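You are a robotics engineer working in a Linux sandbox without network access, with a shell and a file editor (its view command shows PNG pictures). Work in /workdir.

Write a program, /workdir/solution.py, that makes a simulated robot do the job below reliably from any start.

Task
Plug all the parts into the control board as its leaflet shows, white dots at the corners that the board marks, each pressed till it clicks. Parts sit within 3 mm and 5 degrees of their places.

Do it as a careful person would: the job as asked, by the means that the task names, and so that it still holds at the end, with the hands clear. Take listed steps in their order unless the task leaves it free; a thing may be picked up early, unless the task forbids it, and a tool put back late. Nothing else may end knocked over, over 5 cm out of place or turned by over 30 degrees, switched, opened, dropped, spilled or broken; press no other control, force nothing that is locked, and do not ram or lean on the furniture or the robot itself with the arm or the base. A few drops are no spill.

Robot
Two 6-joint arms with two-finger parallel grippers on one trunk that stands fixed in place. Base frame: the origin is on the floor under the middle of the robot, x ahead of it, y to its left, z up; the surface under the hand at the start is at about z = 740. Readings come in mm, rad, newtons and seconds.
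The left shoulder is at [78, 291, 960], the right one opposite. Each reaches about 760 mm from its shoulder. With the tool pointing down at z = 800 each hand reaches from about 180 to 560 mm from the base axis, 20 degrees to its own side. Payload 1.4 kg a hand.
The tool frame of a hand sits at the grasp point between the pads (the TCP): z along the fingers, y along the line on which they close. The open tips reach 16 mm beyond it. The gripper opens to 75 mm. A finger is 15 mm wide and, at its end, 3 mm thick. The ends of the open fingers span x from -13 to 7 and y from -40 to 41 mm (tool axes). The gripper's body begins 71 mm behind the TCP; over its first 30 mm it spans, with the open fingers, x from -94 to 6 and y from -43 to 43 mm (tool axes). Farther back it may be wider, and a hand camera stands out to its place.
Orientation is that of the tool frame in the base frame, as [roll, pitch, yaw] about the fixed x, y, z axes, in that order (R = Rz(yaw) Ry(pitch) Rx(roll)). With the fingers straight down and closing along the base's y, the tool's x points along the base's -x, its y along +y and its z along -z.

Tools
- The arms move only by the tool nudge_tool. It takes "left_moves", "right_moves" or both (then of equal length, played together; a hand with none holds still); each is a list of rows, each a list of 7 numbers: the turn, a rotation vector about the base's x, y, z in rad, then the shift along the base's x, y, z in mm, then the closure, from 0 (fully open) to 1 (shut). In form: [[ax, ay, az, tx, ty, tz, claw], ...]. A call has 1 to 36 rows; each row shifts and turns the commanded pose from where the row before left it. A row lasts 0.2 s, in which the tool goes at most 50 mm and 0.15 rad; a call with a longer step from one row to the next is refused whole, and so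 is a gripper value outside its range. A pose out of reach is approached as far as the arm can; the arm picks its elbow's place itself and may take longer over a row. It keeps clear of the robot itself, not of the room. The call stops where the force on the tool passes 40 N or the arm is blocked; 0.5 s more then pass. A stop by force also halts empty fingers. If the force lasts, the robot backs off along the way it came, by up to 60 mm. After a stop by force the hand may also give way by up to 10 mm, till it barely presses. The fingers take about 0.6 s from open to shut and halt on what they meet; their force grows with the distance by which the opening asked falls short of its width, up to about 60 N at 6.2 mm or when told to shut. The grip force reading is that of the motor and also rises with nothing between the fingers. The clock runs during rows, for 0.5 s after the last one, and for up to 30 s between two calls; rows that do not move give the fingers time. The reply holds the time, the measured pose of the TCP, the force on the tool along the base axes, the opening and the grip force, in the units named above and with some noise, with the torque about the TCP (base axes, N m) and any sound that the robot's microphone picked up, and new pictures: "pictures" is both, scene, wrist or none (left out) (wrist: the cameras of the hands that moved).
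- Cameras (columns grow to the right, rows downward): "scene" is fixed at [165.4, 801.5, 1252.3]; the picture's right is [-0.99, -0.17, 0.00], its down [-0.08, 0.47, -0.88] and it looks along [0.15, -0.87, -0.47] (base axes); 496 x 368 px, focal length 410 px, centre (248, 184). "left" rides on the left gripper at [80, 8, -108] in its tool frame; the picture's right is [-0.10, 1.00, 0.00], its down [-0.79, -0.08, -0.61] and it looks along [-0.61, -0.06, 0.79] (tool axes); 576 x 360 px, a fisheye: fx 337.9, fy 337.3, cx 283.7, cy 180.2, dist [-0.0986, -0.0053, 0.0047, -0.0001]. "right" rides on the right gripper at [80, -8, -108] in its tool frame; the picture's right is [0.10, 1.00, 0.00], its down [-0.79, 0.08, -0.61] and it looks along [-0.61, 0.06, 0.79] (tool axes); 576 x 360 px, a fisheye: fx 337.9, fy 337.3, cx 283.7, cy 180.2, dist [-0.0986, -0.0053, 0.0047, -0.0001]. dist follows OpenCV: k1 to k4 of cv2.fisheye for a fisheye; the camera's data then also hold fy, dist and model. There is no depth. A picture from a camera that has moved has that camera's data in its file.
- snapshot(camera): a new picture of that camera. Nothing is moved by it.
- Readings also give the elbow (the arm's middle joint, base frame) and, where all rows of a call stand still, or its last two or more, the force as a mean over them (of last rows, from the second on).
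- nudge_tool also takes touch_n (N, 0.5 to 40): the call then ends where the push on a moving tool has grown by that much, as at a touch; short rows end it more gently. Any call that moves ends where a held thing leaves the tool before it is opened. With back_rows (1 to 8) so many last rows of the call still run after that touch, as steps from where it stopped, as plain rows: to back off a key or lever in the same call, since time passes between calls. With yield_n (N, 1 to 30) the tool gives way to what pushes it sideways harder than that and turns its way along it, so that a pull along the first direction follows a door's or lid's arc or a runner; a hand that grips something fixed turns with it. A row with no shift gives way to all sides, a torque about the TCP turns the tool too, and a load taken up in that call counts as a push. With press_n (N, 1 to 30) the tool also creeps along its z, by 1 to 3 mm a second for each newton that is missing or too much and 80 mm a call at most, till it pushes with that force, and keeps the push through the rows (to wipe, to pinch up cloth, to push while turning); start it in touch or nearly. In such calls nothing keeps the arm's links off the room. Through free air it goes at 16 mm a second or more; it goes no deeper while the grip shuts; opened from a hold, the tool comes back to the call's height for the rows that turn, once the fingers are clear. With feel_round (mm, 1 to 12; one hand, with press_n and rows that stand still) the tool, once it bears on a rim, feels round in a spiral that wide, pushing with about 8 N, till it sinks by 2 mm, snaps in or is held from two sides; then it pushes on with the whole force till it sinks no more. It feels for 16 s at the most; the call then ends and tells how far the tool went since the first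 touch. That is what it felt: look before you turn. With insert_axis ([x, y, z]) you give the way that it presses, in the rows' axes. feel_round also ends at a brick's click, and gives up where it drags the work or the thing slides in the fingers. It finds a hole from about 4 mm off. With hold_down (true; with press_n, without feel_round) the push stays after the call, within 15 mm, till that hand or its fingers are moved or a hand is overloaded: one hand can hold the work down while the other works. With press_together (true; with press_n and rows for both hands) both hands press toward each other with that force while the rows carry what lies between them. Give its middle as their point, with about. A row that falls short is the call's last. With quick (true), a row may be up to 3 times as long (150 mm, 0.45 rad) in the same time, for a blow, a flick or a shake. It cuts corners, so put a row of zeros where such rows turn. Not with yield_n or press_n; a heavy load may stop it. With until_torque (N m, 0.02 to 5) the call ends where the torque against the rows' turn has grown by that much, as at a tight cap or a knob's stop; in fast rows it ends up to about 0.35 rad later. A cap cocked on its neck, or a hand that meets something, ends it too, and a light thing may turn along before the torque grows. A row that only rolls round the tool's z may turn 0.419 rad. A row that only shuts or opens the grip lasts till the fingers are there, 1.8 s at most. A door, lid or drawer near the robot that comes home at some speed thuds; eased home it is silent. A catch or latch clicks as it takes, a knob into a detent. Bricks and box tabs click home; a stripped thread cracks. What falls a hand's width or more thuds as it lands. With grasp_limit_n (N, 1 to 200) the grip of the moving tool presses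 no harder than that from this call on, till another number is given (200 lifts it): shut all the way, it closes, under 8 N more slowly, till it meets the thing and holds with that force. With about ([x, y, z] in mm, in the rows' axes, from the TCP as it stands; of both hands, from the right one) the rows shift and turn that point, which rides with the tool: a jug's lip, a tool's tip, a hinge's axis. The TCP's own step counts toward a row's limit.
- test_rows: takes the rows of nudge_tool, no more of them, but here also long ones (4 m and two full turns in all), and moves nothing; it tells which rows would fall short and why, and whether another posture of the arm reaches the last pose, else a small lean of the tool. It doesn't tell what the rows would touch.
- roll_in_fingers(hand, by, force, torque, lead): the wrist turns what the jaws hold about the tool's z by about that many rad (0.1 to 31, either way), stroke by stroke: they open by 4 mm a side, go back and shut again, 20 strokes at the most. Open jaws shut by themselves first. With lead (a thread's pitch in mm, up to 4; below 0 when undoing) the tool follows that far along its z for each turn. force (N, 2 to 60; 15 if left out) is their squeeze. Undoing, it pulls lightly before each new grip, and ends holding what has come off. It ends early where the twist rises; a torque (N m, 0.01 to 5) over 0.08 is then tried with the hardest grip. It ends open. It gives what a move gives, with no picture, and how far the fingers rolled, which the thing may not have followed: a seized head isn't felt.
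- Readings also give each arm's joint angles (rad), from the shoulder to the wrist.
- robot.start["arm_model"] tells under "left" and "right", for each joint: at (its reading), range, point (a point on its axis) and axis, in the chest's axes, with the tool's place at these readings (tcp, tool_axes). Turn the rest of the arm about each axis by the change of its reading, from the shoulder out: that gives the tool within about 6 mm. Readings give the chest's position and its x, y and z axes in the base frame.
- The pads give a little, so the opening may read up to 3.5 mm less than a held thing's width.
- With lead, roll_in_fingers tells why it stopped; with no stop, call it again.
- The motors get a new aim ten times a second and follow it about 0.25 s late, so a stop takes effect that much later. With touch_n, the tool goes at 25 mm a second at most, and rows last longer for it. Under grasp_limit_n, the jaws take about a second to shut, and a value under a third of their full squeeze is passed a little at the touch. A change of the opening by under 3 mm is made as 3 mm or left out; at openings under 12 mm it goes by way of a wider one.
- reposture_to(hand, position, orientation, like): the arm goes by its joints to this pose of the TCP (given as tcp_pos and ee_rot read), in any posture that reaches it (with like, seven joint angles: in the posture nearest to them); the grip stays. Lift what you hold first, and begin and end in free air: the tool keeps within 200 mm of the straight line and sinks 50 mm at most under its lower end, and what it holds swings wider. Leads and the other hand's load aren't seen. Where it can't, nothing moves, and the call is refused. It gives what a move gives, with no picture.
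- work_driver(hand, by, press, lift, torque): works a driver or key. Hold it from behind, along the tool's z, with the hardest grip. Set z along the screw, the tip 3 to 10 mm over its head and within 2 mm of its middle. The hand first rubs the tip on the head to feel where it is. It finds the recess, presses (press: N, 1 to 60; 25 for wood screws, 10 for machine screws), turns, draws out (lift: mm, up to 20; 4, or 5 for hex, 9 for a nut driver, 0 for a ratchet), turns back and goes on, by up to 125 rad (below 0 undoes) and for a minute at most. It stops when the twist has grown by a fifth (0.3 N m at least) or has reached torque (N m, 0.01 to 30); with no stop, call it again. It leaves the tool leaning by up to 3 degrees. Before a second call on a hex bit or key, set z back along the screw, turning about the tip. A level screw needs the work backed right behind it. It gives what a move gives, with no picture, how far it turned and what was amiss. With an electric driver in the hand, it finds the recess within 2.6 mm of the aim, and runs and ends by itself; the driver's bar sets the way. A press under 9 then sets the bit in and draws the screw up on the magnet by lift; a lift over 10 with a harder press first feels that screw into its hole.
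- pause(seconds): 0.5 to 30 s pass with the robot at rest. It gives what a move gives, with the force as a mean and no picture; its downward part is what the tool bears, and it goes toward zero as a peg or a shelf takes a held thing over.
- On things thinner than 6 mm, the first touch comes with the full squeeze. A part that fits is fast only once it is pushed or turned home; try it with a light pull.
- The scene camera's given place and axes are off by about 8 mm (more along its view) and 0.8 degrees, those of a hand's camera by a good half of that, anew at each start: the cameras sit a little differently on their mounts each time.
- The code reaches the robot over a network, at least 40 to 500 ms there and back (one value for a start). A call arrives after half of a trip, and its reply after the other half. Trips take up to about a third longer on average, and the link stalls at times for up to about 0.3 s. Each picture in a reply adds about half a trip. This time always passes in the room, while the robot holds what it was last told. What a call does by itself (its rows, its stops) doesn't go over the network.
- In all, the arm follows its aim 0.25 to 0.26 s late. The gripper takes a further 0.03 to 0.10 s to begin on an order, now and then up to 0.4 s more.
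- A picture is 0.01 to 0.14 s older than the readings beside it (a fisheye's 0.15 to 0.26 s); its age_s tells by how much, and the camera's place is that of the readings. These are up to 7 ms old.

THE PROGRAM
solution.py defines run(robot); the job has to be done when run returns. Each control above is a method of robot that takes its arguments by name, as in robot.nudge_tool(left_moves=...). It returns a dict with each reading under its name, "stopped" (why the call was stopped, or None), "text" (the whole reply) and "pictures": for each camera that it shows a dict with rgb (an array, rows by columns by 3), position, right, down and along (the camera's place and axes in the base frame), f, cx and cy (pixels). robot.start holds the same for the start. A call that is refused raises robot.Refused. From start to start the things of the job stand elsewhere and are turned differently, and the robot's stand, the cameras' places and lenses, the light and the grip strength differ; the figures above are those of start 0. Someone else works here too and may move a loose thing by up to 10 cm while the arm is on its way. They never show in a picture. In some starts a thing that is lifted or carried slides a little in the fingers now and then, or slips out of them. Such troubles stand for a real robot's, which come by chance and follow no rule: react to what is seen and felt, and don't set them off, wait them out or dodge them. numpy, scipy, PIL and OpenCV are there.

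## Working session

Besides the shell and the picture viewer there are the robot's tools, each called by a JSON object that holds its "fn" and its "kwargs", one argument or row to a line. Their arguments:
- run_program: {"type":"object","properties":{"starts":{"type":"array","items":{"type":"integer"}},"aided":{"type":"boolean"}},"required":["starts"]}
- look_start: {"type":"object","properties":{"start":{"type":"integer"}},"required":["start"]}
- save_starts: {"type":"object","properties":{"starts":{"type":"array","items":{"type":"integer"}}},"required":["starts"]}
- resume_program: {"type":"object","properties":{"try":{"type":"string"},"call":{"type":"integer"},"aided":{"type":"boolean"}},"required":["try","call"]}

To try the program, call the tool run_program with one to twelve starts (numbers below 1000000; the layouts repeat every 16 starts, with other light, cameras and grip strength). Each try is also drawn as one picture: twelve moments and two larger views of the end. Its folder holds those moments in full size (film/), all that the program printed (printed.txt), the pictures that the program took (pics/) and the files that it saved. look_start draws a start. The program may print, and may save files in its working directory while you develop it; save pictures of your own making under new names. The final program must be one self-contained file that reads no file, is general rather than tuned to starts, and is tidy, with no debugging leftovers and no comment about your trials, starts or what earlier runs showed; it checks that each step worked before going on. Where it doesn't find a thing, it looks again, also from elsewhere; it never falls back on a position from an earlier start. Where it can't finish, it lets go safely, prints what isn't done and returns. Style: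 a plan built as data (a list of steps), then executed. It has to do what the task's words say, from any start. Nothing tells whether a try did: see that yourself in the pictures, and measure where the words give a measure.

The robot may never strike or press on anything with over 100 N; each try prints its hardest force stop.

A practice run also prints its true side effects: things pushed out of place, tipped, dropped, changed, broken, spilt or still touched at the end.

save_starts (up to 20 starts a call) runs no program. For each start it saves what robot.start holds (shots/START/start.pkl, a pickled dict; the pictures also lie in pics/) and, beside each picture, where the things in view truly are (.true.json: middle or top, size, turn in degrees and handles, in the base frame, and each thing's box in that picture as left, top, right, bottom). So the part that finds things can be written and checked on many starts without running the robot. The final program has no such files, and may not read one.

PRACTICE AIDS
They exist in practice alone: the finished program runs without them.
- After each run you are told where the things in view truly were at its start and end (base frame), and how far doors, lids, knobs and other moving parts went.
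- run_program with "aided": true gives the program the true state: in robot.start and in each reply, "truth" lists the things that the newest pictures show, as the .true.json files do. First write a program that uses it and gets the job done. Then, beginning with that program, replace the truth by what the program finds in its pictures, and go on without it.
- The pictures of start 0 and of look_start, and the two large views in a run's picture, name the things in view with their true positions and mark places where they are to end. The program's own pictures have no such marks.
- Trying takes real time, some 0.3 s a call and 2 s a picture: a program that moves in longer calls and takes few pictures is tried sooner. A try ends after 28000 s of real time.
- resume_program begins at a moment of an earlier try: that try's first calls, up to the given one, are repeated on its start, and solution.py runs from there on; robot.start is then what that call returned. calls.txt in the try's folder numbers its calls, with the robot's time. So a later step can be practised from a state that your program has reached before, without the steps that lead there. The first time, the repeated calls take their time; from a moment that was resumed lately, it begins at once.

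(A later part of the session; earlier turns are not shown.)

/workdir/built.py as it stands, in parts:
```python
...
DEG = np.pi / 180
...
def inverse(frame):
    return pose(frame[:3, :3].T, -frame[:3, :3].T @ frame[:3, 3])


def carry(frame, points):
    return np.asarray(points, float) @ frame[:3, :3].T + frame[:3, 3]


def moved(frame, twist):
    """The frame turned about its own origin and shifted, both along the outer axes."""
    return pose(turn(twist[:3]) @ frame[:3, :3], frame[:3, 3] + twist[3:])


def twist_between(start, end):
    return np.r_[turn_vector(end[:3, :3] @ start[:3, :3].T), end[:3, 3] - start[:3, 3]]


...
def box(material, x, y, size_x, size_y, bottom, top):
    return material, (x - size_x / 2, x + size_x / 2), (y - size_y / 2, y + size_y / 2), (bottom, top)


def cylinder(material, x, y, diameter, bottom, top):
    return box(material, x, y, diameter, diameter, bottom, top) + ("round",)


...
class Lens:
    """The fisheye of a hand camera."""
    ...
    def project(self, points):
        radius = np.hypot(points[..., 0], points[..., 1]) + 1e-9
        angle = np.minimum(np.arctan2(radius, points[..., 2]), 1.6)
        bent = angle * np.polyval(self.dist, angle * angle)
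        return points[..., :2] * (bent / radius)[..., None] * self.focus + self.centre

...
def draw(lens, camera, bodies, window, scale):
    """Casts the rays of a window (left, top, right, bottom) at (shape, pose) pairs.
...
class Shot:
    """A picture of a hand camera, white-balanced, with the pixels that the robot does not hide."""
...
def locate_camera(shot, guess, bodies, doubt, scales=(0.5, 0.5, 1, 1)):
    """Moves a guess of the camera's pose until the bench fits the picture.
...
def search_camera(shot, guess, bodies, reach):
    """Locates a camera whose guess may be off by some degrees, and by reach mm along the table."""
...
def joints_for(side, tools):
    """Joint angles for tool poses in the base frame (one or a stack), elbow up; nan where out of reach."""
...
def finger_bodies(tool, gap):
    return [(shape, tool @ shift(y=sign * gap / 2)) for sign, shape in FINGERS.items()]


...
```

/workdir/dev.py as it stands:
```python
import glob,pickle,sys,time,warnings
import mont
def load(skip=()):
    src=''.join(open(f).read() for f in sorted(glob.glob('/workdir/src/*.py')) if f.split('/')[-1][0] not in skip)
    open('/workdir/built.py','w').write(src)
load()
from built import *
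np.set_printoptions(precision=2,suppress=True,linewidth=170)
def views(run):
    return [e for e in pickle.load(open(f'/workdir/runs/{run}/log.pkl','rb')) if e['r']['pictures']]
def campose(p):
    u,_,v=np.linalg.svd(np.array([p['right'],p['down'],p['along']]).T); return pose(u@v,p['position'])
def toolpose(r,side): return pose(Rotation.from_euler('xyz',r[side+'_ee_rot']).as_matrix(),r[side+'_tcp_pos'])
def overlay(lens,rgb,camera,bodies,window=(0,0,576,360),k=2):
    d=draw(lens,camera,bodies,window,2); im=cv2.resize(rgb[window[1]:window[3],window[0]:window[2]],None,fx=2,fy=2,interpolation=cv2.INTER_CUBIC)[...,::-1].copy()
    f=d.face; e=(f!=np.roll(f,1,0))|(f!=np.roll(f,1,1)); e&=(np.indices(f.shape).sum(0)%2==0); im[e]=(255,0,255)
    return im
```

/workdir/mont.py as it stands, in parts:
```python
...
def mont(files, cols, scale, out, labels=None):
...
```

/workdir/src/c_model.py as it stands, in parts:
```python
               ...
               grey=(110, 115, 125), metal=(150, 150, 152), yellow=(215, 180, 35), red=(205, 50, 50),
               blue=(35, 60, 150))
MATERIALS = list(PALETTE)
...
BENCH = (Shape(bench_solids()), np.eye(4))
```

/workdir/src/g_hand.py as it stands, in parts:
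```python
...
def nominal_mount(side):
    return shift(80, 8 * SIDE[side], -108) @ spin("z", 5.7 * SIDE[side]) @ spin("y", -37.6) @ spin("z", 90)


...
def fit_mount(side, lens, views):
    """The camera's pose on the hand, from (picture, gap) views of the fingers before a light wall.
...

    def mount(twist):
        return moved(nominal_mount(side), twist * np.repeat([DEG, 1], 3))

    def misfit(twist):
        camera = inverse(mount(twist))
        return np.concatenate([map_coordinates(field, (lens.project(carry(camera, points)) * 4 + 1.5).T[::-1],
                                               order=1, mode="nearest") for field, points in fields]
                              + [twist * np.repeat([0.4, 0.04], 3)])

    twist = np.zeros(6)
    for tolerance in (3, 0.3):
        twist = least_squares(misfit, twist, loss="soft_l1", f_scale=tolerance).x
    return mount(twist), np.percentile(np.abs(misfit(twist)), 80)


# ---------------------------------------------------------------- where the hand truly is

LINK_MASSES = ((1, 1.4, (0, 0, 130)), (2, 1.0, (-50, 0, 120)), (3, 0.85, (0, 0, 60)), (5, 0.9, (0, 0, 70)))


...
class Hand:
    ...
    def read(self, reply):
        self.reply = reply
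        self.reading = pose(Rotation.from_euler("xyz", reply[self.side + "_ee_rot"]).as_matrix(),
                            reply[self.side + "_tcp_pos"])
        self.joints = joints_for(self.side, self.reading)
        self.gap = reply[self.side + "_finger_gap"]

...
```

```bash
cd /workdir; cat pm.py; cat pm2.py; cat mont.py; cat bm.py; python3 -c "
import json
t=json.load(open('shots/0/pics/000_scene.true.json'))
for x in t['things']: print(x)
" ; ls shots/0/pics
```

```text
from bm import *
from fitlib import *
import built
for k,c in dict(navy=(45,52,66),slate=(85,88,95),azure=(40,75,185)).items():
    if k not in MATERIALS: MATERIALS.append(k); built.COLOURS=np.r_[built.COLOURS,[c]]
def B_(m,p,k,z0,z1): return box(m,p.get(k+'x',0),p.get(k+'y',0),p[k+'a'],p[k+'b'],z0,z1)
def dot(p,z): return cylinder('white',p['dx'],p['dy'],4.2,z,z+.3)
def processor(p):
    h=p['h']; t=h+1.6
    return [B_('black',p,'p',0,h),B_('azure',p,'b',h,t),B_('metal',p,'u',t,p['top']),B_('black',p,'c',t,t+1),B_('wood',p,'r',t,t+1.6),B_('metal',p,'q',t,t+1.2),dot(p,t)]
def regulator(p):
    h=p['h']; t=h+1.6
    return [B_('black',p,'p',0,h),B_('pcb',p,'b',h,t),B_('slate',p,'u',t,p['uh']),cylinder('metal',p['cx'],p['cy'],p['cd'],t,p['top']),dot(p,t)]
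def receiver(p):
    h=p['h']; t=p['top']
    return [B_('black',p,'p',0,h),B_('navy',p,'b',h,t),B_('yellow',p,'u',t,t+.1),dot(p,t+.4)]
def driver(p):
    h=p['h']; t=h+1.6
    return [B_('black',p,'p',0,h),B_('red',p,'b',h,t),B_('blue',p,'u',t,t+2)]+[box('blue',0,p['uy']+k*(p['ub']-1)/4,p['ua'],1,t,p['top']) for k in range(-2,3)]+[dot(p,t)]
def relay(p): return [B_('black',p,'p',0,p['h']),B_('yellow',p,'b',p['h'],p['top'])]
def fuse(c): return lambda p:[B_('metal',p,'p',0,p['h']),box(c,0,0,p['pa']+.2,p['mb'],.8,p['h']),B_(c,p,'b',p['h'],p['top'])]
def terminal(c,n): return lambda p:[box(c,0,0,p['pa'],n*7.62+p['pe'],0,p['h']),box(c,p['bx'],0,p['ba'],n*7.62+p['be'],p['h'],p['top'])]+[box('black',p['bx']+p['ba']/2,(k-(n-1)/2)*7.62,.2,p['w'],p['hz']-p['hh']/2,p['hz']+p['hh']/2) for k in range(n)]+[cylinder('metal',p['sx'],(k-(n-1)/2)*7.62,4.2,p['top'],p['top']+.1) for k in range(n)]+[cylinder('white',p['dx'],n*3.81-2.4,4,p['top'],p['top']+.3)]
def knob(p): return [cylinder('black',0,0,p['d'],0,p['top']),cylinder('metal',0,0,p['c'],p['top'],p['top']+.3)]
PAR=dict(processor=dict(pa=17,pb=43,h=13,ba=19,bb=45,ux=0,uy=19.5,ua=7.5,ub=7,top=18.6,cx=0,cy=-3.5,ca=8,cb=8,rx=0,ry=-14,ra=3.5,rb=4,qx=2,qy=7,qa=2.5,qb=4,dx=-4,dy=12.5),
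 regulator=dict(pa=20,pb=14,h=10,ba=22,bb=16,ux=4,uy=0,ua=11,ub=11,uh=18,cx=-6.5,cy=-3.5,cd=6.5,top=19.3,dx=-7,dy=4.5),
 receiver=dict(pa=12,pb=20,h=10,ba=30,bb=20,top=20,ux=4,uy=0,ua=16,ub=16,dx=-12,dy=7),
 driver=dict(pa=15,pb=21,h=10,ba=17,bb=23,uy=-3,ua=13,ub=14,top=22,dx=-5,dy=8),
 relay=dict(pa=12,pb=19,h=10,ba=16,bb=23,top=31),fuse=dict(pa=3.5,pb=25.4,h=11,mb=8,ba=9,bb=29,top=30),
 terminal=dict(pa=8,pe=0,h=10,bx=3,ba=15,be=0,top=22,w=4,hz=15.5,hh=4.5,sx=4,dx=-2),knob=dict(d=20,top=16,c=15))
# name, family, builder, centre, truth yaw, lying
INST=[('processor',processor,(542,-42),-153,0),('regulator',regulator,(432,302),69,0),('receiver',receiver,(552,13),73,0),('driver',driver,(529,158),105,1),('relay',relay,(539,91),-37,1),('relay',relay,(562,185),86,1),
 ('fuse',fuse('green'),(401,-216),18,1),('fuse',fuse('orange'),(520,-98),-84,1),('fuse',fuse('red'),(484,-124),82,1),('terminal',terminal('green',2),(354,-209),10,1),('terminal',terminal('green',2),(510,-253),164,1),('terminal',terminal('orange',3),(288,-9),-9,1),('terminal',terminal('grey',4),(553,-90),-54,1)]
F=pickle.load(open('cams.pkl','rb'))
def rest(shape,R,xy):
    c=carry(R,shape.lattice).reshape(-1,3); lo,hi=c.min(0),c.max(0)
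    return shift(xy[0]-415-(lo[0]+hi[0])/2,xy[1]-30-(lo[1]+hi[1])/2,-lo[2])@R
def best_views(p,n=8):
    L=[]
    for i in range(90 if abs(p[1]+125)<10 else 99):
        if F[i][2]<0.55 or i==90: continue
        q=carry(inverse(F[i][0]),p); uv=lens.project(q); r=int(338*29/np.linalg.norm(q)); u,v=uv.astype(int)
        if q[2]>0 and 30<u<546 and 20<v<330 and shot(i).clear[v,u]>0: L.append((np.linalg.norm(q)*(1 if V[i]['side']=='left' else 1.2),i,(max(u-r,0),max(v-r,0),min(u+r,576),min(v+r,360))))
    return [l[1:] for l in sorted(L)[:n]]
if __name__=='__main__':
    ims=[]; out=[]
    for fam,f,xy,yaw,ly in INST:
        sh=Shape(f(PAR[fam])); VV=best_views(np.array([xy[0]-415,xy[1]-30,8.])); sc=[]
        for k in range(4):
          for up in ((-90,90) if ly else (0,)):
            T=rest(sh,spin('z',yaw+90*k)@spin('y',up),xy)
            sc.append((np.mean([pull(shot(i),F[i][0],[BENCH,(sh,T)],[1],T[:3,3],w,1)[2] for i,w in VV[:4]]),k,up,T))
        sc.sort(key=lambda a:-a[0]); print(fam,[(round(a[0],2),a[1],a[2]) for a in sc[:3]]); T=sc[0][3]; out.append(T)
        ims+=[cv2.resize(overlay(lens,P[i]['rgb'],F[i][0],[(sh,T)],w),(240,240))[::-1,::-1] for i,w in VV[:2]]
    pickle.dump(out,open('pm0.pkl','wb')); mont.mont(ims,8,1,'v/a.png')
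from pm import *
def go(fam):
    par={k:float(v) for k,v in PAR[fam].items()}; p0=dict(par); names=list(par); n=len(names); inst=[]
    for fm,f,xy,yaw,ly in INST:
        if fm!=fam: continue
        sh=Shape(f(par)); T=rest(sh,spin('z',yaw+90)@spin('y',-90*ly),xy); VV=best_views(np.array([xy[0]-415,xy[1]-30,8.]),8 if fam in('fuse','terminal','relay') else 12)
        if xy[0]==553: VV=[v for v in best_views(np.array([138,-120,8.]),20) if v[0]<90][:5]
        inst.append([f,T,VV])
    E=np.diag([.03]*3+[.5]*3)
    for it in range(7):
        H=np.eye(n+6*len(inst))*1e-2; g=np.zeros(len(H)); H[:n,:n]+=np.eye(n)*.5; g[:n]=.5*np.array([par[k]-p0[k] for k in names])*-1
        for j,(f,T,VV) in enumerate(inst):
            idx=np.r_[:n,n+6*j:n+6*j+6]; H[n+6*j,n+6*j]+=50; H[n+6*j+1,n+6*j+1]+=50
            for i,w in VV:
                s=shot(i); cam=F[i][0]
                h,gg=system(s,cam,lambda p,t:(cam,[BENCH,(Shape(f(p)),moved(T,t))]),par,names if it>1 else [],E,w,2,step=.4,smooth=1.2,reach=24)
                ii=idx if it>1 else idx[n:]; H[np.ix_(ii,ii)]+=h; g[ii]+=gg
        d=np.linalg.solve(H,g)*1.2
        if it>1:
            for k,v in zip(names,d): par[k]+=v
        for j,q in enumerate(inst): q[1]=moved(q[1],E@d[n+6*j:n+6*j+6])
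    print(fam,{k:round(float(v),1) for k,v in par.items()},'step',np.abs(d).max().round(2))
    for f,T,VV in inst:
        c=carry(T,Shape(f(par)).lattice).reshape(-1,3); print('   low',c[:,2].min().round(2),'mid',(c.min(0)+c.max(0))/2+[415,30,748],'yaw',(np.arctan2(T[1,1],T[0,1])/DEG).round(1),T[2,:3])
    return par,[(q[1],q[2]) for q in inst]
if __name__=='__main__':
    from multiprocessing import Pool
    fams=['terminal','fuse','processor','regulator','receiver','driver','relay']
    pickle.dump(dict(zip(fams,Pool(2).map(go,fams,1))),open('pm2.pkl','wb'))
import sys, cv2, numpy as np
def mont(files, cols, scale, out, labels=None):
    ims=[cv2.imread(f) if isinstance(f,str) else f for f in files]
    ims=[cv2.resize(i,None,fx=scale,fy=scale,interpolation=cv2.INTER_CUBIC) for i in ims]
    h=max(i.shape[0] for i in ims); w=max(i.shape[1] for i in ims)
    rows=(len(ims)+cols-1)//cols
    M=np.zeros((rows*h,cols*w,3),np.uint8)
    for k,i in enumerate(ims):
        r,c=divmod(k,cols); M[r*h:r*h+i.shape[0],c*w:c*w+i.shape[1]]=i
        if labels: cv2.putText(M,str(labels[k]),(c*w+3,r*h+14),0,0.5,(0,255,255),1)
    cv2.imwrite(out,M)
if __name__=='__main__':
    mont(sys.argv[4:],int(sys.argv[2]),float(sys.argv[3]),sys.argv[1])
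from dev import *
B=dict(z=19.,rim=7.7,wall=1.5,plate=6.,nh=8.,nw=6.,thick=1.6,xn=-44.,xm=4.,xf=46.,dot=4.6,mx0=-180.,mx1=160.,my0=-300.,my1=300.,cx0=-202.,cx1=165.,cy0=-305.,cy1=305.,tx=-220.,potw=13.,poth=7.,sh=22.,shd=6.,py=110.,px=70.)
SO=dict(f1=('white','xn',88,6,27.5,0),f2=('white','xn',50,6,27.5,0),f3=('white','xn',12,6,27.5,0),cpu=('black','xn',-37,19,45,1),
 k1=('black','xm',88,15,21,0),k2=('black','xm',52,15,21,0),d1=('black','xm',16,17.5,22.5,1),d2=('black','xm',-20,17.5,22.5,1),reg=('black','xm',-56,22.5,15.5,1),rx=('black','xm',-90,14.5,20.5,1),
 t1=('green','xf',88,10.5,18,1),t2=('green','xf',47,10.5,18,1),t3=('orange','xf',-8.5,10.5,25.5,1),t4=('grey','xf',-70,10.5,33,1))
DOT=dict(t1=(38,100.9),t2=(38,60.3),t3=(38,8.1),t4=(38,-50.1),d1=(-8.2,31),d2=(-8,-5.2),reg=(-10.5,-44.9),rx=(-6.6,-75.8),cpu=(-57.2,-10.4))
for k,v in SO.items(): B[k+'y'],B[k+'a'],B[k+'b']=map(float,v[2:5])
for k,v in DOT.items(): B[k+'dx'],B[k+'dy']=v
B['poty']=-88.5
NE=[(110,220,20,47),(45,168,18,23),(45,248,16,22),(-27,168,18,23),(-27,248,16,22),(-95,168,22,16),(-95,248,14,21),(110,-208,11,34),(42,-168,11,18),(42,-248,11,18),(-27,-168,11,26),(-94,-172,6,28),(-94,-250,6,28),(-149,-172,6,28)]
for i,n in enumerate(NE):
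    for a,v in zip('xyab',n): B[f'n{i}{a}']=float(v)
def bench(B):
    z=B['z']
    S=[('table',(B['tx'],330),(-560,560),(-40,-10)),('cutting',(B['cx0'],B['cx1']),(B['cy0'],B['cy1']),(-10,-8)),('wood',(B['mx0'],B['mx1']),(B['my0'],B['my1']),(-8,-3)),('mat',(B['mx0'],B['mx1']),(B['my0'],B['my1']),(-3,0)),
       box('plate',0,0,152,232,0,B['plate']),box('pcb',0,0,2*B['px'],2*B['py'],z-B['thick'],z)]
    for k,v in SO.items(): S+=walls(v[0],B[v[1]],B[k+'y'],B[k+'a'],B[k+'b'],B['wall'],z,z+B['rim'])
    for k in DOT: S.append(cylinder('white',B[k+'dx'],B[k+'dy'],B['dot'],z,z+.1))
    for k,(x,w) in dict(f1=(-52.5,11),f2=(-52.5,11),f3=(-52.5,11),cpu=(-58.8,11),k1=(-8.7,7),k2=(-8.7,7),d1=(-9.7,17),d2=(-9.7,17),reg=(-12,8),rx=(-7.8,7.5),t1=(35.8,22),t2=(35.8,22),t3=(36,20),t4=(36,24)).items():
        S.append(box('label',x,B[k+'y'],3.8,w,z,z+.05))
    S.append(box('label',63,20,3.5,61,z,z+.05))
    S+=[box('metal',B['xn'],B['poty'],B['potw'],B['potw'],z,z+B['poth']),cylinder('metal',B['xn'],B['poty'],B['shd'],z,z+B['sh'])]
    for i in range(len(NE)): S+=walls('black',*[B[f'n{i}{a}'] for a in 'xyab'],B['nw'],0,B['nh'])
    return Shape(S)
V=views('004_start0'); P=[e['r']['pictures'][e['side']] for e in V]; lens=Lens(P[0]); FM,=pickle.load(open('fm.pkl','rb'))
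vig=np.hypot(*(np.indices((360,576))-np.array([180,284])[:,None,None]))<315
def shot(i): return Shot(lens,P[i]['rgb'],(FM[V[i]['side']]==0)&vig,0.6 if V[i]['side']=='left' else 1.4)
if __name__=='__main__':
    C,I=pickle.load(open('ba2.pkl','rb')); bod=[(bench(B),np.eye(4))]; ims=[]
    for i in I[:8]:
        c=pose(C[i][0],C[i][1]+[0,0,19]); s=shot(i); t=time.time()
        c2,H,a=locate_camera(s,c,bod,(3,10)); t=time.time()-t
        c3,H,a3=locate_camera(s,moved(c,np.array([.02,-.015,.01,2,2,-2])),bod,(3,10),(.25,.25,.25,.5,.5,1,1))
        print(i,np.round(apart(c,c2),2),np.round(apart(c2,c3),2),round(a,2),round(a3,2),round(t,2),np.sqrt(np.diag(np.linalg.inv(H)))*([57]*3+[1]*3))
        ims.append(overlay(lens,P[i]['rgb'],c2,bod))
    mont.mont(ims[:2],1,1.3,'v/a.png')
{'name': 'processor module', 'centre': [542.0, -42.0, 758.0], 'size': [45.0, 19.0, 19.0], 'yaw': -153.0, 'tilt': 0, 'foot_top_z': [748.0, 767.0], 'box': [144, 182, 163, 193]}
{'name': 'regulator module', 'centre': [432.0, 302.0, 757.0], 'size': [16.0, 22.0, 19.0], 'yaw': 69.0, 'tilt': 0, 'foot_top_z': [748.0, 767.0], 'box': [137, 279, 152, 293]}
{'name': 'receiver module', 'centre': [552.0, 13.0, 758.0], 'size': [20.0, 30.0, 20.0], 'yaw': 73.0, 'tilt': 0, 'foot_top_z': [748.0, 768.0], 'box': [133, 191, 149, 203]}
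{'name': 'motor driver', 'centre': [213.0, 316.0, 751.0], 'size': [23.0, 17.0, 22.0], 'yaw': -63.0, 'tilt': 97, 'foot_top_z': [739.0, 764.0], 'box': [260, 297, 272, 317]}
{'name': 'motor driver', 'centre': [529.0, 158.0, 756.0], 'size': [23.0, 17.0, 22.0], 'yaw': 105.0, 'tilt': 90, 'foot_top_z': [748.0, 765.0], 'box': [119, 227, 132, 240]}
{'name': 'plug-in relay', 'centre': [539.0, 91.0, 756.0], 'size': [23.0, 16.0, 31.0], 'yaw': -37.0, 'tilt': 90, 'foot_top_z': [748.0, 764.0], 'box': [126, 209, 143, 222]}
{'name': 'plug-in relay', 'centre': [562.0, 185.0, 756.0], 'size': [23.0, 16.0, 31.0], 'yaw': 86.0, 'tilt': 90, 'foot_top_z': [748.0, 764.0], 'box': [95, 233, 115, 247]}
{'name': 'green blade fuse', 'centre': [401.0, -216.0, 752.0], 'size': [29.0, 9.0, 30.0], 'yaw': 18.0, 'tilt': 90, 'foot_top_z': [748.0, 757.0], 'box': [217, 159, 228, 165]}
{'name': 'orange blade fuse', 'centre': [520.0, -98.0, 752.0], 'size': [29.0, 9.0, 30.0], 'yaw': -84.0, 'tilt': 90, 'foot_top_z': [748.0, 757.0], 'box': [163, 175, 176, 183]}
{'name': 'red blade fuse', 'centre': [484.0, -124.0, 752.0], 'size': [29.0, 9.0, 30.0], 'yaw': 82.0, 'tilt': 90, 'foot_top_z': [748.0, 757.0], 'box': [178, 171, 192, 179]}
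{'name': 'two-way terminal block', 'centre': [354.0, -209.0, 755.0], 'size': [15.0, 15.0, 22.0], 'yaw': 10.0, 'tilt': 90, 'foot_top_z': [748.0, 763.0], 'box': [236, 160, 241, 167]}
{'name': 'two-way terminal block', 'centre': [510.0, -253.0, 755.0], 'size': [15.0, 15.0, 22.0], 'yaw': 164.0, 'tilt': 90, 'foot_top_z': [748.0, 763.0], 'box': [185, 151, 193, 158]}
{'name': 'three-way terminal block', 'centre': [288.0, -9.0, 755.0], 'size': [23.0, 15.0, 22.0], 'yaw': -9.0, 'tilt': 90, 'foot_top_z': [748.0, 763.0], 'box': [245, 196, 257, 207]}
{'name': 'four-way terminal block', 'centre': [553.0, -90.0, 755.0], 'size': [30.0, 15.0, 22.0], 'yaw': -54.0, 'tilt': 90, 'foot_top_z': [748.0, 763.0], 'box': [151, 173, 162, 183]}
{'name': 'speed knob', 'centre': [225.0, 193.0, 752.0], 'size': [20.0, 20.0, 16.0], 'yaw': -56.0, 'tilt': 29, 'foot_top_z': [738.0, 766.0], 'box': [261, 253, 274, 266]}
{'name': 'folded club t-shirt', 'centre': [380.0, -418.0, 771.0], 'size': [215.0, 244.0, 21.0], 'yaw': -89.0, 'tilt': 0, 'foot_top_z': [761.0, 781.0], 'box': [201, 118, 278, 145]}
000_left.json
000_left.png
000_left.true.json
000_right.json
000_right.png
000_right.true.json
000_scene.json
000_scene.png
000_scene.true.json
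```

View /workdir/start0/pics/000_scene.png

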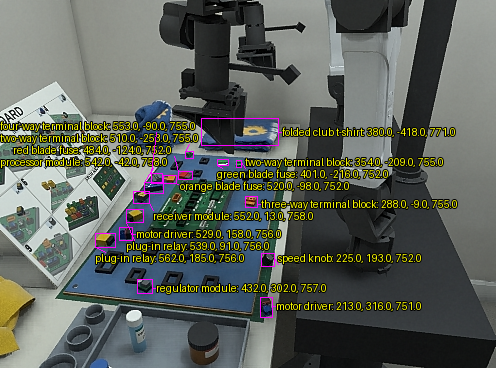

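```bash
cd /workdir; cat > truth.py <<'E'
import json,glob,numpy as np
BOARDS={0:(415,30),1:(465,80),2:(415,-20),3:(515,-120),4:(465,80),5:(415,-70),6:(515,-20),7:(515,30),8:(465,80),9:(465,-70),10:(565,-70),11:(515,30),12:(415,30),13:(415,-120),14:(465,-120),15:(415,80)}
KIND={'processor module':'processor','regulator module':'regulator','receiver module':'receiver','motor driver':'driver','plug-in relay':'relay','green blade fuse':'green fuse','orange blade fuse':'orange fuse','red blade fuse':'red fuse','two-way terminal block':'green terminal','three-way terminal block':'orange terminal','four-way terminal block':'grey terminal','speed knob':'knob'}
def things(n):
    out={}
    for f in glob.glob(f'/workdir/shots/{n}/pics/*.true.json'):
        for x in json.load(open(f))['things']:
            if x['name'] in KIND: out[(KIND[x['name']],tuple(x['centre']))]=x
    return [(k[0],v) for k,v in sorted(out.items())]
if __name__=='__main__':
    for n in range(16):
        b=BOARDS[n]; T=things(n)
        print(n,b,len(T),' | '.join(f"{k[:3]+k.split()[-1][:1] if ' ' in k else k[:4]} {x['centre'][0]-b[0]:.0f},{x['centre'][1]-b[1]:.0f} y{x['yaw']:.0f} t{x['tilt']}" for k,x in T))
E
python3 truth.py
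```

```text
0 (415, 30) 15 driv -202,286 y-63 t97 | driv 114,128 y105 t90 | gref -14,-246 y18 t90 | gret -61,-239 y10 t90 | gret 95,-283 y164 t90 | gret 138,-120 y-54 t90 | knob -190,163 y-56 t29 | oraf 105,-128 y-84 t90 | orat -127,-39 y-9 t90 | proc 127,-72 y-153 t0 | rece 137,-17 y73 t0 | redf 69,-154 y82 t90 | regu 17,272 y69 t0 | rela 124,61 y-37 t90 | rela 147,155 y86 t90
1 (465, 80) 15 driv -121,-17 y-57 t90 | driv 48,285 y13 t90 | gref -161,-254 y-46 t90 | gret -121,-207 y78 t90 | gret 144,-294 y-38 t90 | gret 106,-56 y-69 t90 | knob 73,223 y-39 t0 | oraf -171,-3 y-26 t90 | orat 86,-276 y-52 t90 | proc -140,68 y-148 t0 | rece 184,264 y173 t90 | redf -109,-122 y51 t90 | regu -53,166 y29 t0 | rela -63,225 y-70 t90 | rela 125,23 y101 t90
2 (415, -20) 15 driv 125,278 y52 t90 | driv 139,146 y-60 t90 | gref 111,-57 y-122 t90 | gret -74,-217 y124 t90 | gret 81,-246 y154 t90 | gret 25,-199 y2 t90 | knob -154,28 y149 t0 | oraf -176,-153 y-79 t90 | orat -20,-230 y46 t90 | proc 182,274 y-103 t86 | rece -125,120 y-33 t0 | redf -176,-67 y-176 t90 | regu -55,239 y-177 t0 | rela -189,292 y173 t90 | rela 115,44 y55 t90
3 (515, -120) 15 driv -192,231 y-80 t115 | driv 78,-143 y142 t90 | gref 143,15 y109 t90 | gret -156,-134 y1 t90 | gret 92,-180 y97 t90 | gret 131,-146 y-83 t90 | knob 13,147 y119 t0 | oraf -128,-204 y-136 t90 | orat -171,-282 y-68 t90 | proc 116,66 y-20 t0 | rece 142,112 y-45 t0 | redf -35,-219 y52 t90 | regu -123,83 y165 t0 | rela -162,5 y-25 t90 | rela 149,214 y-159 t90
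4 (465, 80) 15 driv -196,87 y-41 t90 | driv -142,264 y5 t90 | gref -66,-284 y-63 t90 | gret 111,150 y-107 t90 | gret 121,56 y-36 t90 | gret 133,-89 y-78 t90 | knob 55,203 y63 t0 | oraf 103,-286 y-90 t90 | orat -144,46 y16 t90 | proc 23,282 y-149 t0 | rece -174,223 y-116 t0 | redf 0,-213 y132 t90 | regu -124,116 y40 t0 | rela -46,306 y167 t112 | rela -33,199 y115 t90
5 (415, -70) 15 driv -118,73 y-99 t90 | driv -52,216 y-22 t90 | gref -177,-46 y13 t90 | gret -8,-211 y-57 t90 | gret 132,-186 y-16 t90 | gret 91,-242 y-48 t90 | knob 24,293 y-22 t0 | oraf 36,-138 y-106 t90 | orat -61,-244 y-74 t90 | proc 99,153 y104 t0 | rece -165,257 y109 t0 | redf -148,139 y-78 t90 | regu 3,156 y-126 t0 | rela -149,-7 y140 t90 | rela 134,296 y89 t90
6 (515, -20) 15 driv -188,140 y-172 t96 | driv -109,205 y-158 t90 | gref 55,-290 y-147 t90 | gret -14,-238 y-122 t90 | gret 141,74 y72 t90 | gret -129,-225 y158 t90 | knob 67,134 y-75 t0 | oraf -195,-243 y172 t88 | orat 176,-246 y142 t111 | proc -119,0 y96 t0 | rece -168,13 y124 t0 | redf 129,-22 y50 t90 | regu -191,276 y-66 t35 | rela -166,208 y-145 t90 | rela -152,80 y175 t90
7 (515, 30) 15 driv -129,44 y-41 t90 | driv 140,204 y-103 t90 | gref 134,31 y-115 t90 | gret -147,-289 y-44 t90 | gret 113,-295 y-146 t90 | gret -157,-138 y-78 t90 | knob -56,251 y-173 t0 | oraf -116,-84 y63 t90 | orat -39,-208 y19 t90 | proc -135,256 y-47 t0 | rece 144,145 y39 t0 | redf -131,115 y94 t90 | regu 148,317 y174 t0 | rela -61,209 y6 t90 | rela 18,146 y-170 t90
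8 (465, 80) 15 driv -138,-5 y165 t90 | driv -122,234 y165 t90 | gref -155,-233 y-14 t90 | gret 108,-290 y33 t90 | gret 134,-206 y-85 t90 | gret -172,-112 y-112 t90 | knob -167,254 y-25 t0 | oraf -118,-97 y-177 t90 | orat 10,142 y-154 t90 | proc 112,159 y165 t0 | rece -160,59 y-42 t0 | redf -175,-56 y41 t90 | regu 146,-108 y-122 t0 | rela -40,-136 y-102 t90 | rela 20,193 y-32 t90
9 (465, -70) 15 driv -192,245 y112 t100 | driv 3,170 y107 t90 | gref -178,-55 y117 t90 | gret -115,90 y-20 t90 | gret -57,-183 y149 t90 | gret 145,-273 y95 t90 | knob -145,281 y26 t0 | oraf -117,-52 y153 t90 | orat 8,-167 y-113 t90 | proc -157,121 y122 t0 | rece 133,-64 y-168 t0 | redf -190,35 y-179 t90 | regu -128,210 y41 t0 | rela -176,-100 y-174 t90 | rela 45,283 y128 t90
10 (565, -70) 15 driv -142,116 y10 t90 | driv 114,119 y-114 t90 | gref -190,116 y-171 t90 | gret -156,-126 y52 t90 | gret 138,-270 y110 t90 | gret 54,-210 y116 t90 | knob -178,-75 y155 t0 | oraf -129,-51 y-148 t90 | orat -167,-258 y93 t90 | proc -188,209 y119 t21 | rece 126,3 y57 t0 | redf -56,-152 y77 t90 | regu 129,74 y104 t0 | rela -129,-4 y-51 t90 | rela -120,201 y-176 t90
11 (515, 30) 15 driv -103,311 y-178 t90 | driv 139,238 y-97 t90 | gref 108,-149 y-39 t90 | gret -146,-126 y-18 t90 | gret -130,106 y-34 t90 | gret -133,-214 y-89 t90 | knob -190,240 y-177 t28 | oraf -70,-173 y-90 t90 | orat 173,-276 y68 t112 | proc 78,280 y165 t0 | rece 112,69 y-87 t0 | redf -170,-228 y88 t90 | regu -201,29 y-47 t82 | rela -138,-54 y66 t90 | rela 3,273 y-63 t90
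12 (415, 30) 15 driv -116,-28 y-85 t90 | driv -14,209 y8 t90 | gref -153,-93 y87 t90 | gret 105,-117 y13 t90 | gret 118,-252 y28 t90 | gret 144,-163 y-19 t90 | knob -175,183 y-166 t0 | oraf -110,-139 y-92 t90 | orat 155,-287 y-66 t90 | proc 128,280 y-115 t0 | rece -55,160 y-106 t0 | redf 70,-242 y68 t90 | regu -134,254 y120 t0 | rela -190,42 y-175 t90 | rela 122,83 y-49 t90
13 (415, -120) 15 driv -157,-37 y85 t90 | driv -137,242 y-41 t90 | gref 83,-262 y-70 t90 | gret -174,-186 y87 t90 | gret -50,-222 y-5 t90 | gret -141,20 y122 t90 | knob 35,282 y-84 t0 | oraf -189,52 y-93 t103 | orat -134,-145 y41 t90 | proc 138,267 y-123 t0 | rece 90,267 y-173 t0 | redf -147,124 y-164 t90 | regu 110,-20 y124 t0 | rela 92,150 y127 t90 | rela 132,138 y151 t90
14 (465, -120) 15 driv -177,24 y-108 t90 | driv -51,215 y14 t90 | gref -74,-143 y73 t90 | gret -175,-179 y-69 t90 | gret 154,-279 y-168 t90 | gret -62,-229 y102 t90 | knob 18,143 y173 t0 | oraf 36,-288 y-16 t90 | orat -147,-68 y161 t90 | proc 110,19 y-91 t0 | rece -125,25 y-28 t0 | redf -137,85 y-13 t90 | regu -123,312 y171 t82 | rela -151,247 y-166 t90 | rela 47,210 y-106 t90
15 (415, 80) 15 driv -120,-2 y-179 t90 | driv 130,24 y-61 t90 | gref -189,-37 y-127 t94 | gret -47,-202 y-148 t90 | gret 14,-294 y32 t90 | gret 142,-278 y36 t90 | knob -130,-91 y75 t0 | oraf 94,-163 y62 t90 | orat -141,-210 y-9 t90 | proc 167,250 y-18 t18 | rece 107,156 y135 t0 | redf -131,126 y-26 t90 | regu -12,279 y-99 t0 | rela -173,137 y-112 t90 | rela 18,194 y-15 t90
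```

```bash
cd /workdir; python3 - <<'E'
from dev import *
L=[e for e in views('008_start10') if e['kind']=='v']
print(len(L))
mont.mont([e['r']['pictures'][e['side']]['rgb'][::-1,::-1,::-1] for e in L[:12]],3,1,'v/a.png')
E
```

```text
14
```

View /workdir/v/a.png

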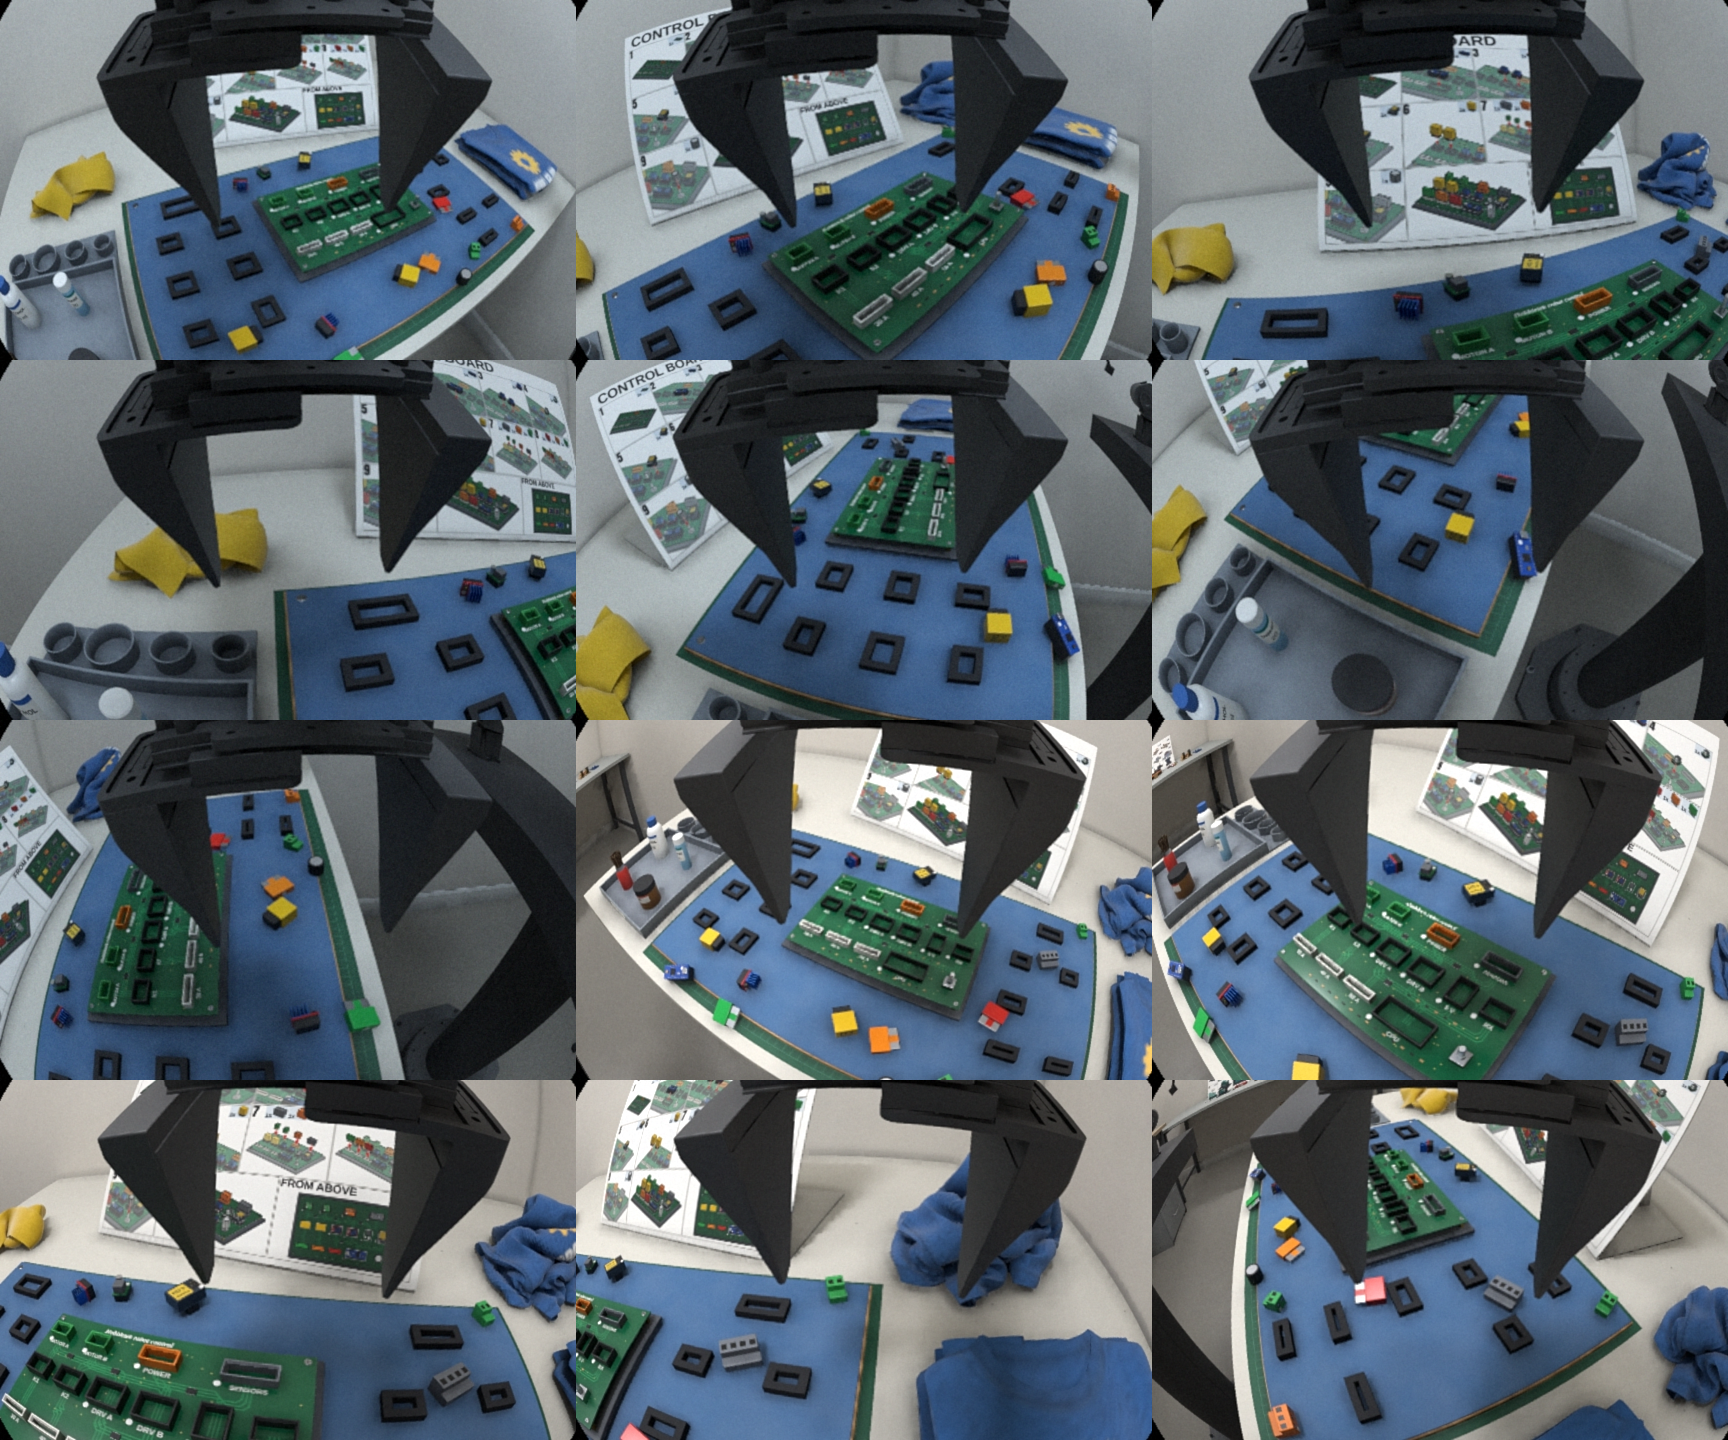

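```bash
cd /workdir; python3 - <<'E'
import re
s=open('src/g_hand.py').read()
old=s[s.index("    def mount(twist):"):s.index("# ---------------------------------------------------------------- where the hand truly is")]
new='''    def mount(twist):
        return moved(nominal_mount(side), twist * np.repeat([DEG, 1], 3))

    def distances(twist, shifts):
        return np.concatenate([
            map_coordinates(field, (lens.project(carry(inverse(mount(twist)), points - shifts)) * 4 + 1.5).T[::-1],
                            order=1, mode="nearest") for field, points in fields])

    def misfit(twist):
        return np.r_[distances(twist, 0), twist * np.repeat([0.4, 0.04], 3)]

    shifts = np.array(list(itertools.product(range(-12, 13, 2), repeat=3)))
    order = np.argsort(np.abs(distances(np.zeros(6), shifts[:, None])).clip(0, 5).mean(0))
    fits = [least_squares(misfit, np.r_[0, 0, 0, start] + 0.01, loss="cauchy", f_scale=1) for start in shifts[order[:4]]]
    twist = least_squares(misfit, min(fits, key=lambda fit: fit.cost).x, loss="soft_l1", f_scale=0.3).x
    return mount(twist), np.percentile(np.abs(misfit(twist)), 80)


'''
open('src/g_hand.py','w').write(s.replace(old,new))
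E
cat > t.py <<'E'
from dev import *
import glob
for run in sorted(glob.glob('runs/00[78]_start*')):
    run=run[5:]; L=views(run); out=''
    for side in('left','right'):
        F=[e for e in L if e['kind']=='f' and e['side']==side]
        lens=Lens(F[0]['r']['pictures'][side]); t=time.time()
        m,e=fit_mount(side,lens,[(f['r']['pictures'][side]['rgb'],f['r'][side+'_finger_gap']) for f in F])
        out+=f" {(twist_between(nominal_mount(side),m)/np.repeat([DEG,1],3)).round(1)} {e:.2f}"
    print(run,out,round(time.time()-t,1))
E
python3 t.py
```

```text
007_start2  [-0.1  0.  -0.1 -7.2 -9.   2. ] 0.20 [ 0.1  0.1 -0.1  3.8 -0.7 -2.2] 0.24 0.8
007_start3  [-0.1  0.3  0.1  1.7  0.8  2.9] 0.22 [-0.2  0.2  0.2  2.  -5.9  0.8] 0.28 0.8
007_start5  [-0.1 -0.   0.3 -1.8  5.7  2.7] 0.22 [ 0.   0.3  0.1 -2.3  1.7  0. ] 0.21 0.8
008_start0  [ 0.2 -0.3 -0.1  1.7  1.4 -9.2] 0.25 [-0.3  0.1 -0.1 -5.9  3.6  2.6] 0.22 0.5
008_start1  [ 0.3  0.1 -0.4 -2.5 -0.4  3.1] 0.18 [-0.3  0.3  0.1 -3.   1.4  0.2] 0.27 0.8
008_start10  [-0.3  0.3 -0.4  0.7  4.  -6.9] 0.22 [-0.4  0.2  0.1  1.   1.1  1.8] 0.23 0.8
008_start11  [-0.1  0.1 -0.   0.1  1.8 -4.4] 0.20 [-0.4  0.1 -0.2 -3.6 -0.1 -1.3] 0.22 0.8
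008_start12  [ 0.  -0.1  0.1 -4.6  1.6 -1.9] 0.23 [-0.1  0.4  0.2  3.4  4.  -2.5] 0.21 0.7
008_start13  [ 0.2  0.1  0.1 -0.6  4.5 -6.7] 0.20 [-0.4  0.4  0.1  0.4 -1.   2. ] 0.24 0.8
008_start14  [-0.1  0.  -0.4 -5.1 -0.8 -1.9] 0.20 [ 0.3  0.1 -0.1 -1.  -3.7 -2.8] 0.24 0.4
008_start4  [ 0.1 -0.4  0.1 -0.2 -4.3  1.2] 0.18 [ 0.1  0.4  0.  -0.8  3.4 -3.3] 0.23 0.7
008_start6  [-0.1 -0.  -0.1 -3.  -2.5  4.2] 0.21 [-0.2  0.2 -0.1 -1.7  2.9 -7.4] 0.23 0.7
008_start7  [ 0.   0.2 -0.1  1.4 -2.7 -2.7] 0.21 [-0.3  0.2 -0.5 -3.  -6.4 -3.4] 0.27 0.7
008_start8  [ 0.3  0.3 -0.2  2.8  1.3 -3.6] 0.20 [-0.6 -0.1  0.1 -7.1 -1.7  6.4] 0.24 0.7
008_start9  [-0.2  0.1  0.7  4.9  2.1 -4.1] 0.20 [ 0.1  0.  -0.   1.  -0.8 -8.3] 0.28 0.6
```

```bash
cd /workdir; python3 - <<'E'
s=open('src/c_model.py').read()
s=s.replace("""               blue=(35, 60, 150))""","""               blue=(35, 60, 150), navy=(45, 52, 66), slate=(85, 88, 95), azure=(40, 75, 185))""")
s+='''

# ---------------------------------------------------------------- the parts
# A part's frame has its origin under the middle of its plug, and the bench's axes once it is plugged in.

def dot(x, y, height):
    return cylinder("white", x, y, 4.2, height, height + 0.3)


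def fuse(colour):
    return [box("metal", 0, 0, 3.5, 25.4, 0, 10.7), box(colour, 0, 0, 3.7, 7.6, 0.8, 10.7),
            box(colour, 0, 0, 8.9, 29, 10.7, 30)]


def terminal(colour, ways):
    length, places = 7.62 * ways, 7.62 * (np.arange(ways) - (ways - 1) / 2)
    return ([box(colour, 0, 0, 8, length, 0, 8.3), box(colour, 2.9, 0, 15, length, 8.3, 22.2),
             dot(-1, length / 2 - 2.4, 22.2)]
            + [box("black", 10.4, y, 0.2, 3.6, 11.7, 16.1) for y in places]
            + [cylinder("metal", 5.5, y, 4.2, 22.2, 22.3) for y in places])


PART_SOLIDS = {
    "processor": [box("black", 0, 0, 17, 43, 0, 13.6), box("azure", 0, 0, 19, 45, 13.6, 15.2),
                  box("metal", 0, 18.3, 8.8, 8, 15.2, 18.8), box("black", 0, -4.9, 8.4, 8.4, 15.2, 16.2),
                  box("wood", 0, -15.8, 3.2, 3.9, 15.2, 16.8), box("metal", 2.5, 5.7, 3, 4.4, 15.2, 16.4),
                  dot(-4.4, 11.5, 15.2)],
    "driver": [box("black", 0, 0, 15, 21, 0, 8.5), box("red", 0, 0, 17, 23, 8.5, 10.1),
               box("blue", 0, -3.1, 13.5, 14.3, 10.1, 12.1), dot(-5, 8, 10.1)]
              + [box("blue", 0, -3.1 + 3.3 * fin, 13.5, 1.1, 12.1, 22) for fin in range(-2, 3)],
    "regulator": [box("black", 0, 0, 20, 14, 0, 8.4), box("pcb", 0, 0, 22, 16, 8.4, 10),
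                  box("slate", 4.6, 0, 11.5, 11.5, 10, 18), cylinder("metal", -6.2, -3, 7.5, 10, 19),
                  dot(-6.1, 4.9, 10)],
    "receiver": [box("black", 0, 0, 12, 20, 0, 8.3), box("navy", 0, 0, 30, 20, 8.3, 20),
                 box("yellow", 4.3, 0, 17.8, 16.9, 20, 20.1), dot(-12.1, 7.5, 20)],
    "relay": [box("black", 0, 0, 12, 19, 0, 8.6), box("yellow", 0, 0, 15.6, 22.7, 8.6, 30.7)],
    "grey terminal": terminal("grey", 4), "orange terminal": terminal("orange", 3),
    "green terminal": terminal("green", 2),
    "red fuse": fuse("red"), "orange fuse": fuse("orange"), "green fuse": fuse("green"),
    "knob": [cylinder("black", 0, 0, 20, 0, 16), cylinder("metal", 0, 0, 15, 16, 16.3)],
}
'''
open('src/c_model.py','w').write(s)
E
cat > cache.py <<'E'
from dev import *
from multiprocessing import Pool
cv2.setNumThreads(1)
vig=np.hypot(*(np.indices((360,576))-np.array([180,284])[:,None,None]))<315
def clearmask(lens,mount,gap):
    d=draw(lens,mount,finger_bodies(np.eye(4),gap),(0,0,576,360),.5)
    return (cv2.resize(cv2.dilate((d.face>0).astype(np.uint8),np.ones((3,3))),(576,360))==0)&vig
def one(run):
    L=views(run); out=[]; n=int(run.split('start')[1])
    for side in('left','right'):
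        F=[e for e in L if e['kind']=='f' and e['side']==side]; p=F[0]['r']['pictures'][side]; lens=Lens(p)
        m,e=fit_mount(side,lens,[(f['r']['pictures'][side]['rgb'],f['r'][side+'_finger_gap']) for f in F]); clear=clearmask(lens,m,75)
        for e in L:
            if e['kind']=='v' and e['side']==side:
                p=e['r']['pictures'][side]; s=Shot(lens,p['rgb'],clear)
                cam,info,a=locate_camera(s,e['cam'],[BENCH],(2,8),(.25,.25,.5,.5,.5,1,1,1))
                if a<.55: cam,info,a=search_camera(s,e['cam'],[BENCH],60)
                out.append(dict(side=side,p=p,cam=cam,a=a,clear=np.packbits(clear),mount=m,info=info,joints=joints_for(side,toolpose(e['r'],side)),heading=e['heading']))
    pickle.dump(out,open(f'cache/{n}.pkl','wb')); print(n,np.round([o['a'] for o in out],2),flush=True)
if __name__=='__main__':
    import os; os.makedirs('cache',exist_ok=True)
    Pool(2).map(one,[r[5:] for r in sorted(glob.glob('runs/00[78]_start*'))],1)
E
export OMP_NUM_THREADS=1 OPENBLAS_NUM_THREADS=1; time python3 cache.py
```

```text
2 [0.76 0.8  0.74 0.7  0.83 0.73 0.78 0.77 0.78 0.76 0.76 0.8  0.74 0.76]
3 [0.76 0.75 0.74 0.72 0.82 0.74 0.76 0.76 0.75 0.72 0.71 0.76 0.69 0.77]
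5 [0.72 0.76 0.68 0.65 0.77 0.66 0.74 0.73 0.77 0.74 0.73 0.82 0.72 0.72]
0 [0.7  0.75 0.73 0.67 0.79 0.68 0.77 0.78 0.8  0.76 0.75 0.84 0.73 0.77]
1 [0.77 0.82 0.77 0.75 0.83 0.73 0.81 0.75 0.77 0.75 0.73 0.77 0.68 0.76]
10 [0.76 0.78 0.77 0.75 0.83 0.69 0.77 0.75 0.76 0.78 0.76 0.77 0.71 0.77]
11 [0.77 0.8  0.74 0.74 0.8  0.73 0.82 0.76 0.81 0.75 0.76 0.81 0.69 0.78]
12 [0.74 0.79 0.75 0.73 0.77 0.69 0.77 0.77 0.81 0.78 0.73 0.82 0.73 0.79]
13 [0.77 0.79 0.75 0.7  0.81 0.7  0.75 0.75 0.77 0.75 0.75 0.79 0.69 0.77]
14 [0.77 0.79 0.57 0.75 0.81 0.7  0.78 0.77 0.76 0.76 0.75 0.8  0.71 0.77]
4 [0.78 0.83 0.79 0.77 0.8  0.74 0.83 0.76 0.79 0.78 0.76 0.82 0.7  0.8 ]
6 [0.78 0.82 0.78 0.76 0.82 0.74 0.8  0.79 0.79 0.76 0.8  0.8  0.7  0.82]
7 [0.75 0.76 0.74 0.71 0.8  0.73 0.77 0.73 0.77 0.73 0.75 0.78 0.66 0.71]
8 [0.75 0.78 0.77 0.73 0.82 0.73 0.8  0.75 0.79 0.77 0.76 0.79 0.71 0.76]
9 [0.75 0.77 0.71 0.7  0.8  0.7  0.75 0.77 0.79 0.77 0.75 0.79 0.71 0.75]
real	1m3.869s
user	2m1.676s
sys	0m2.282s
```

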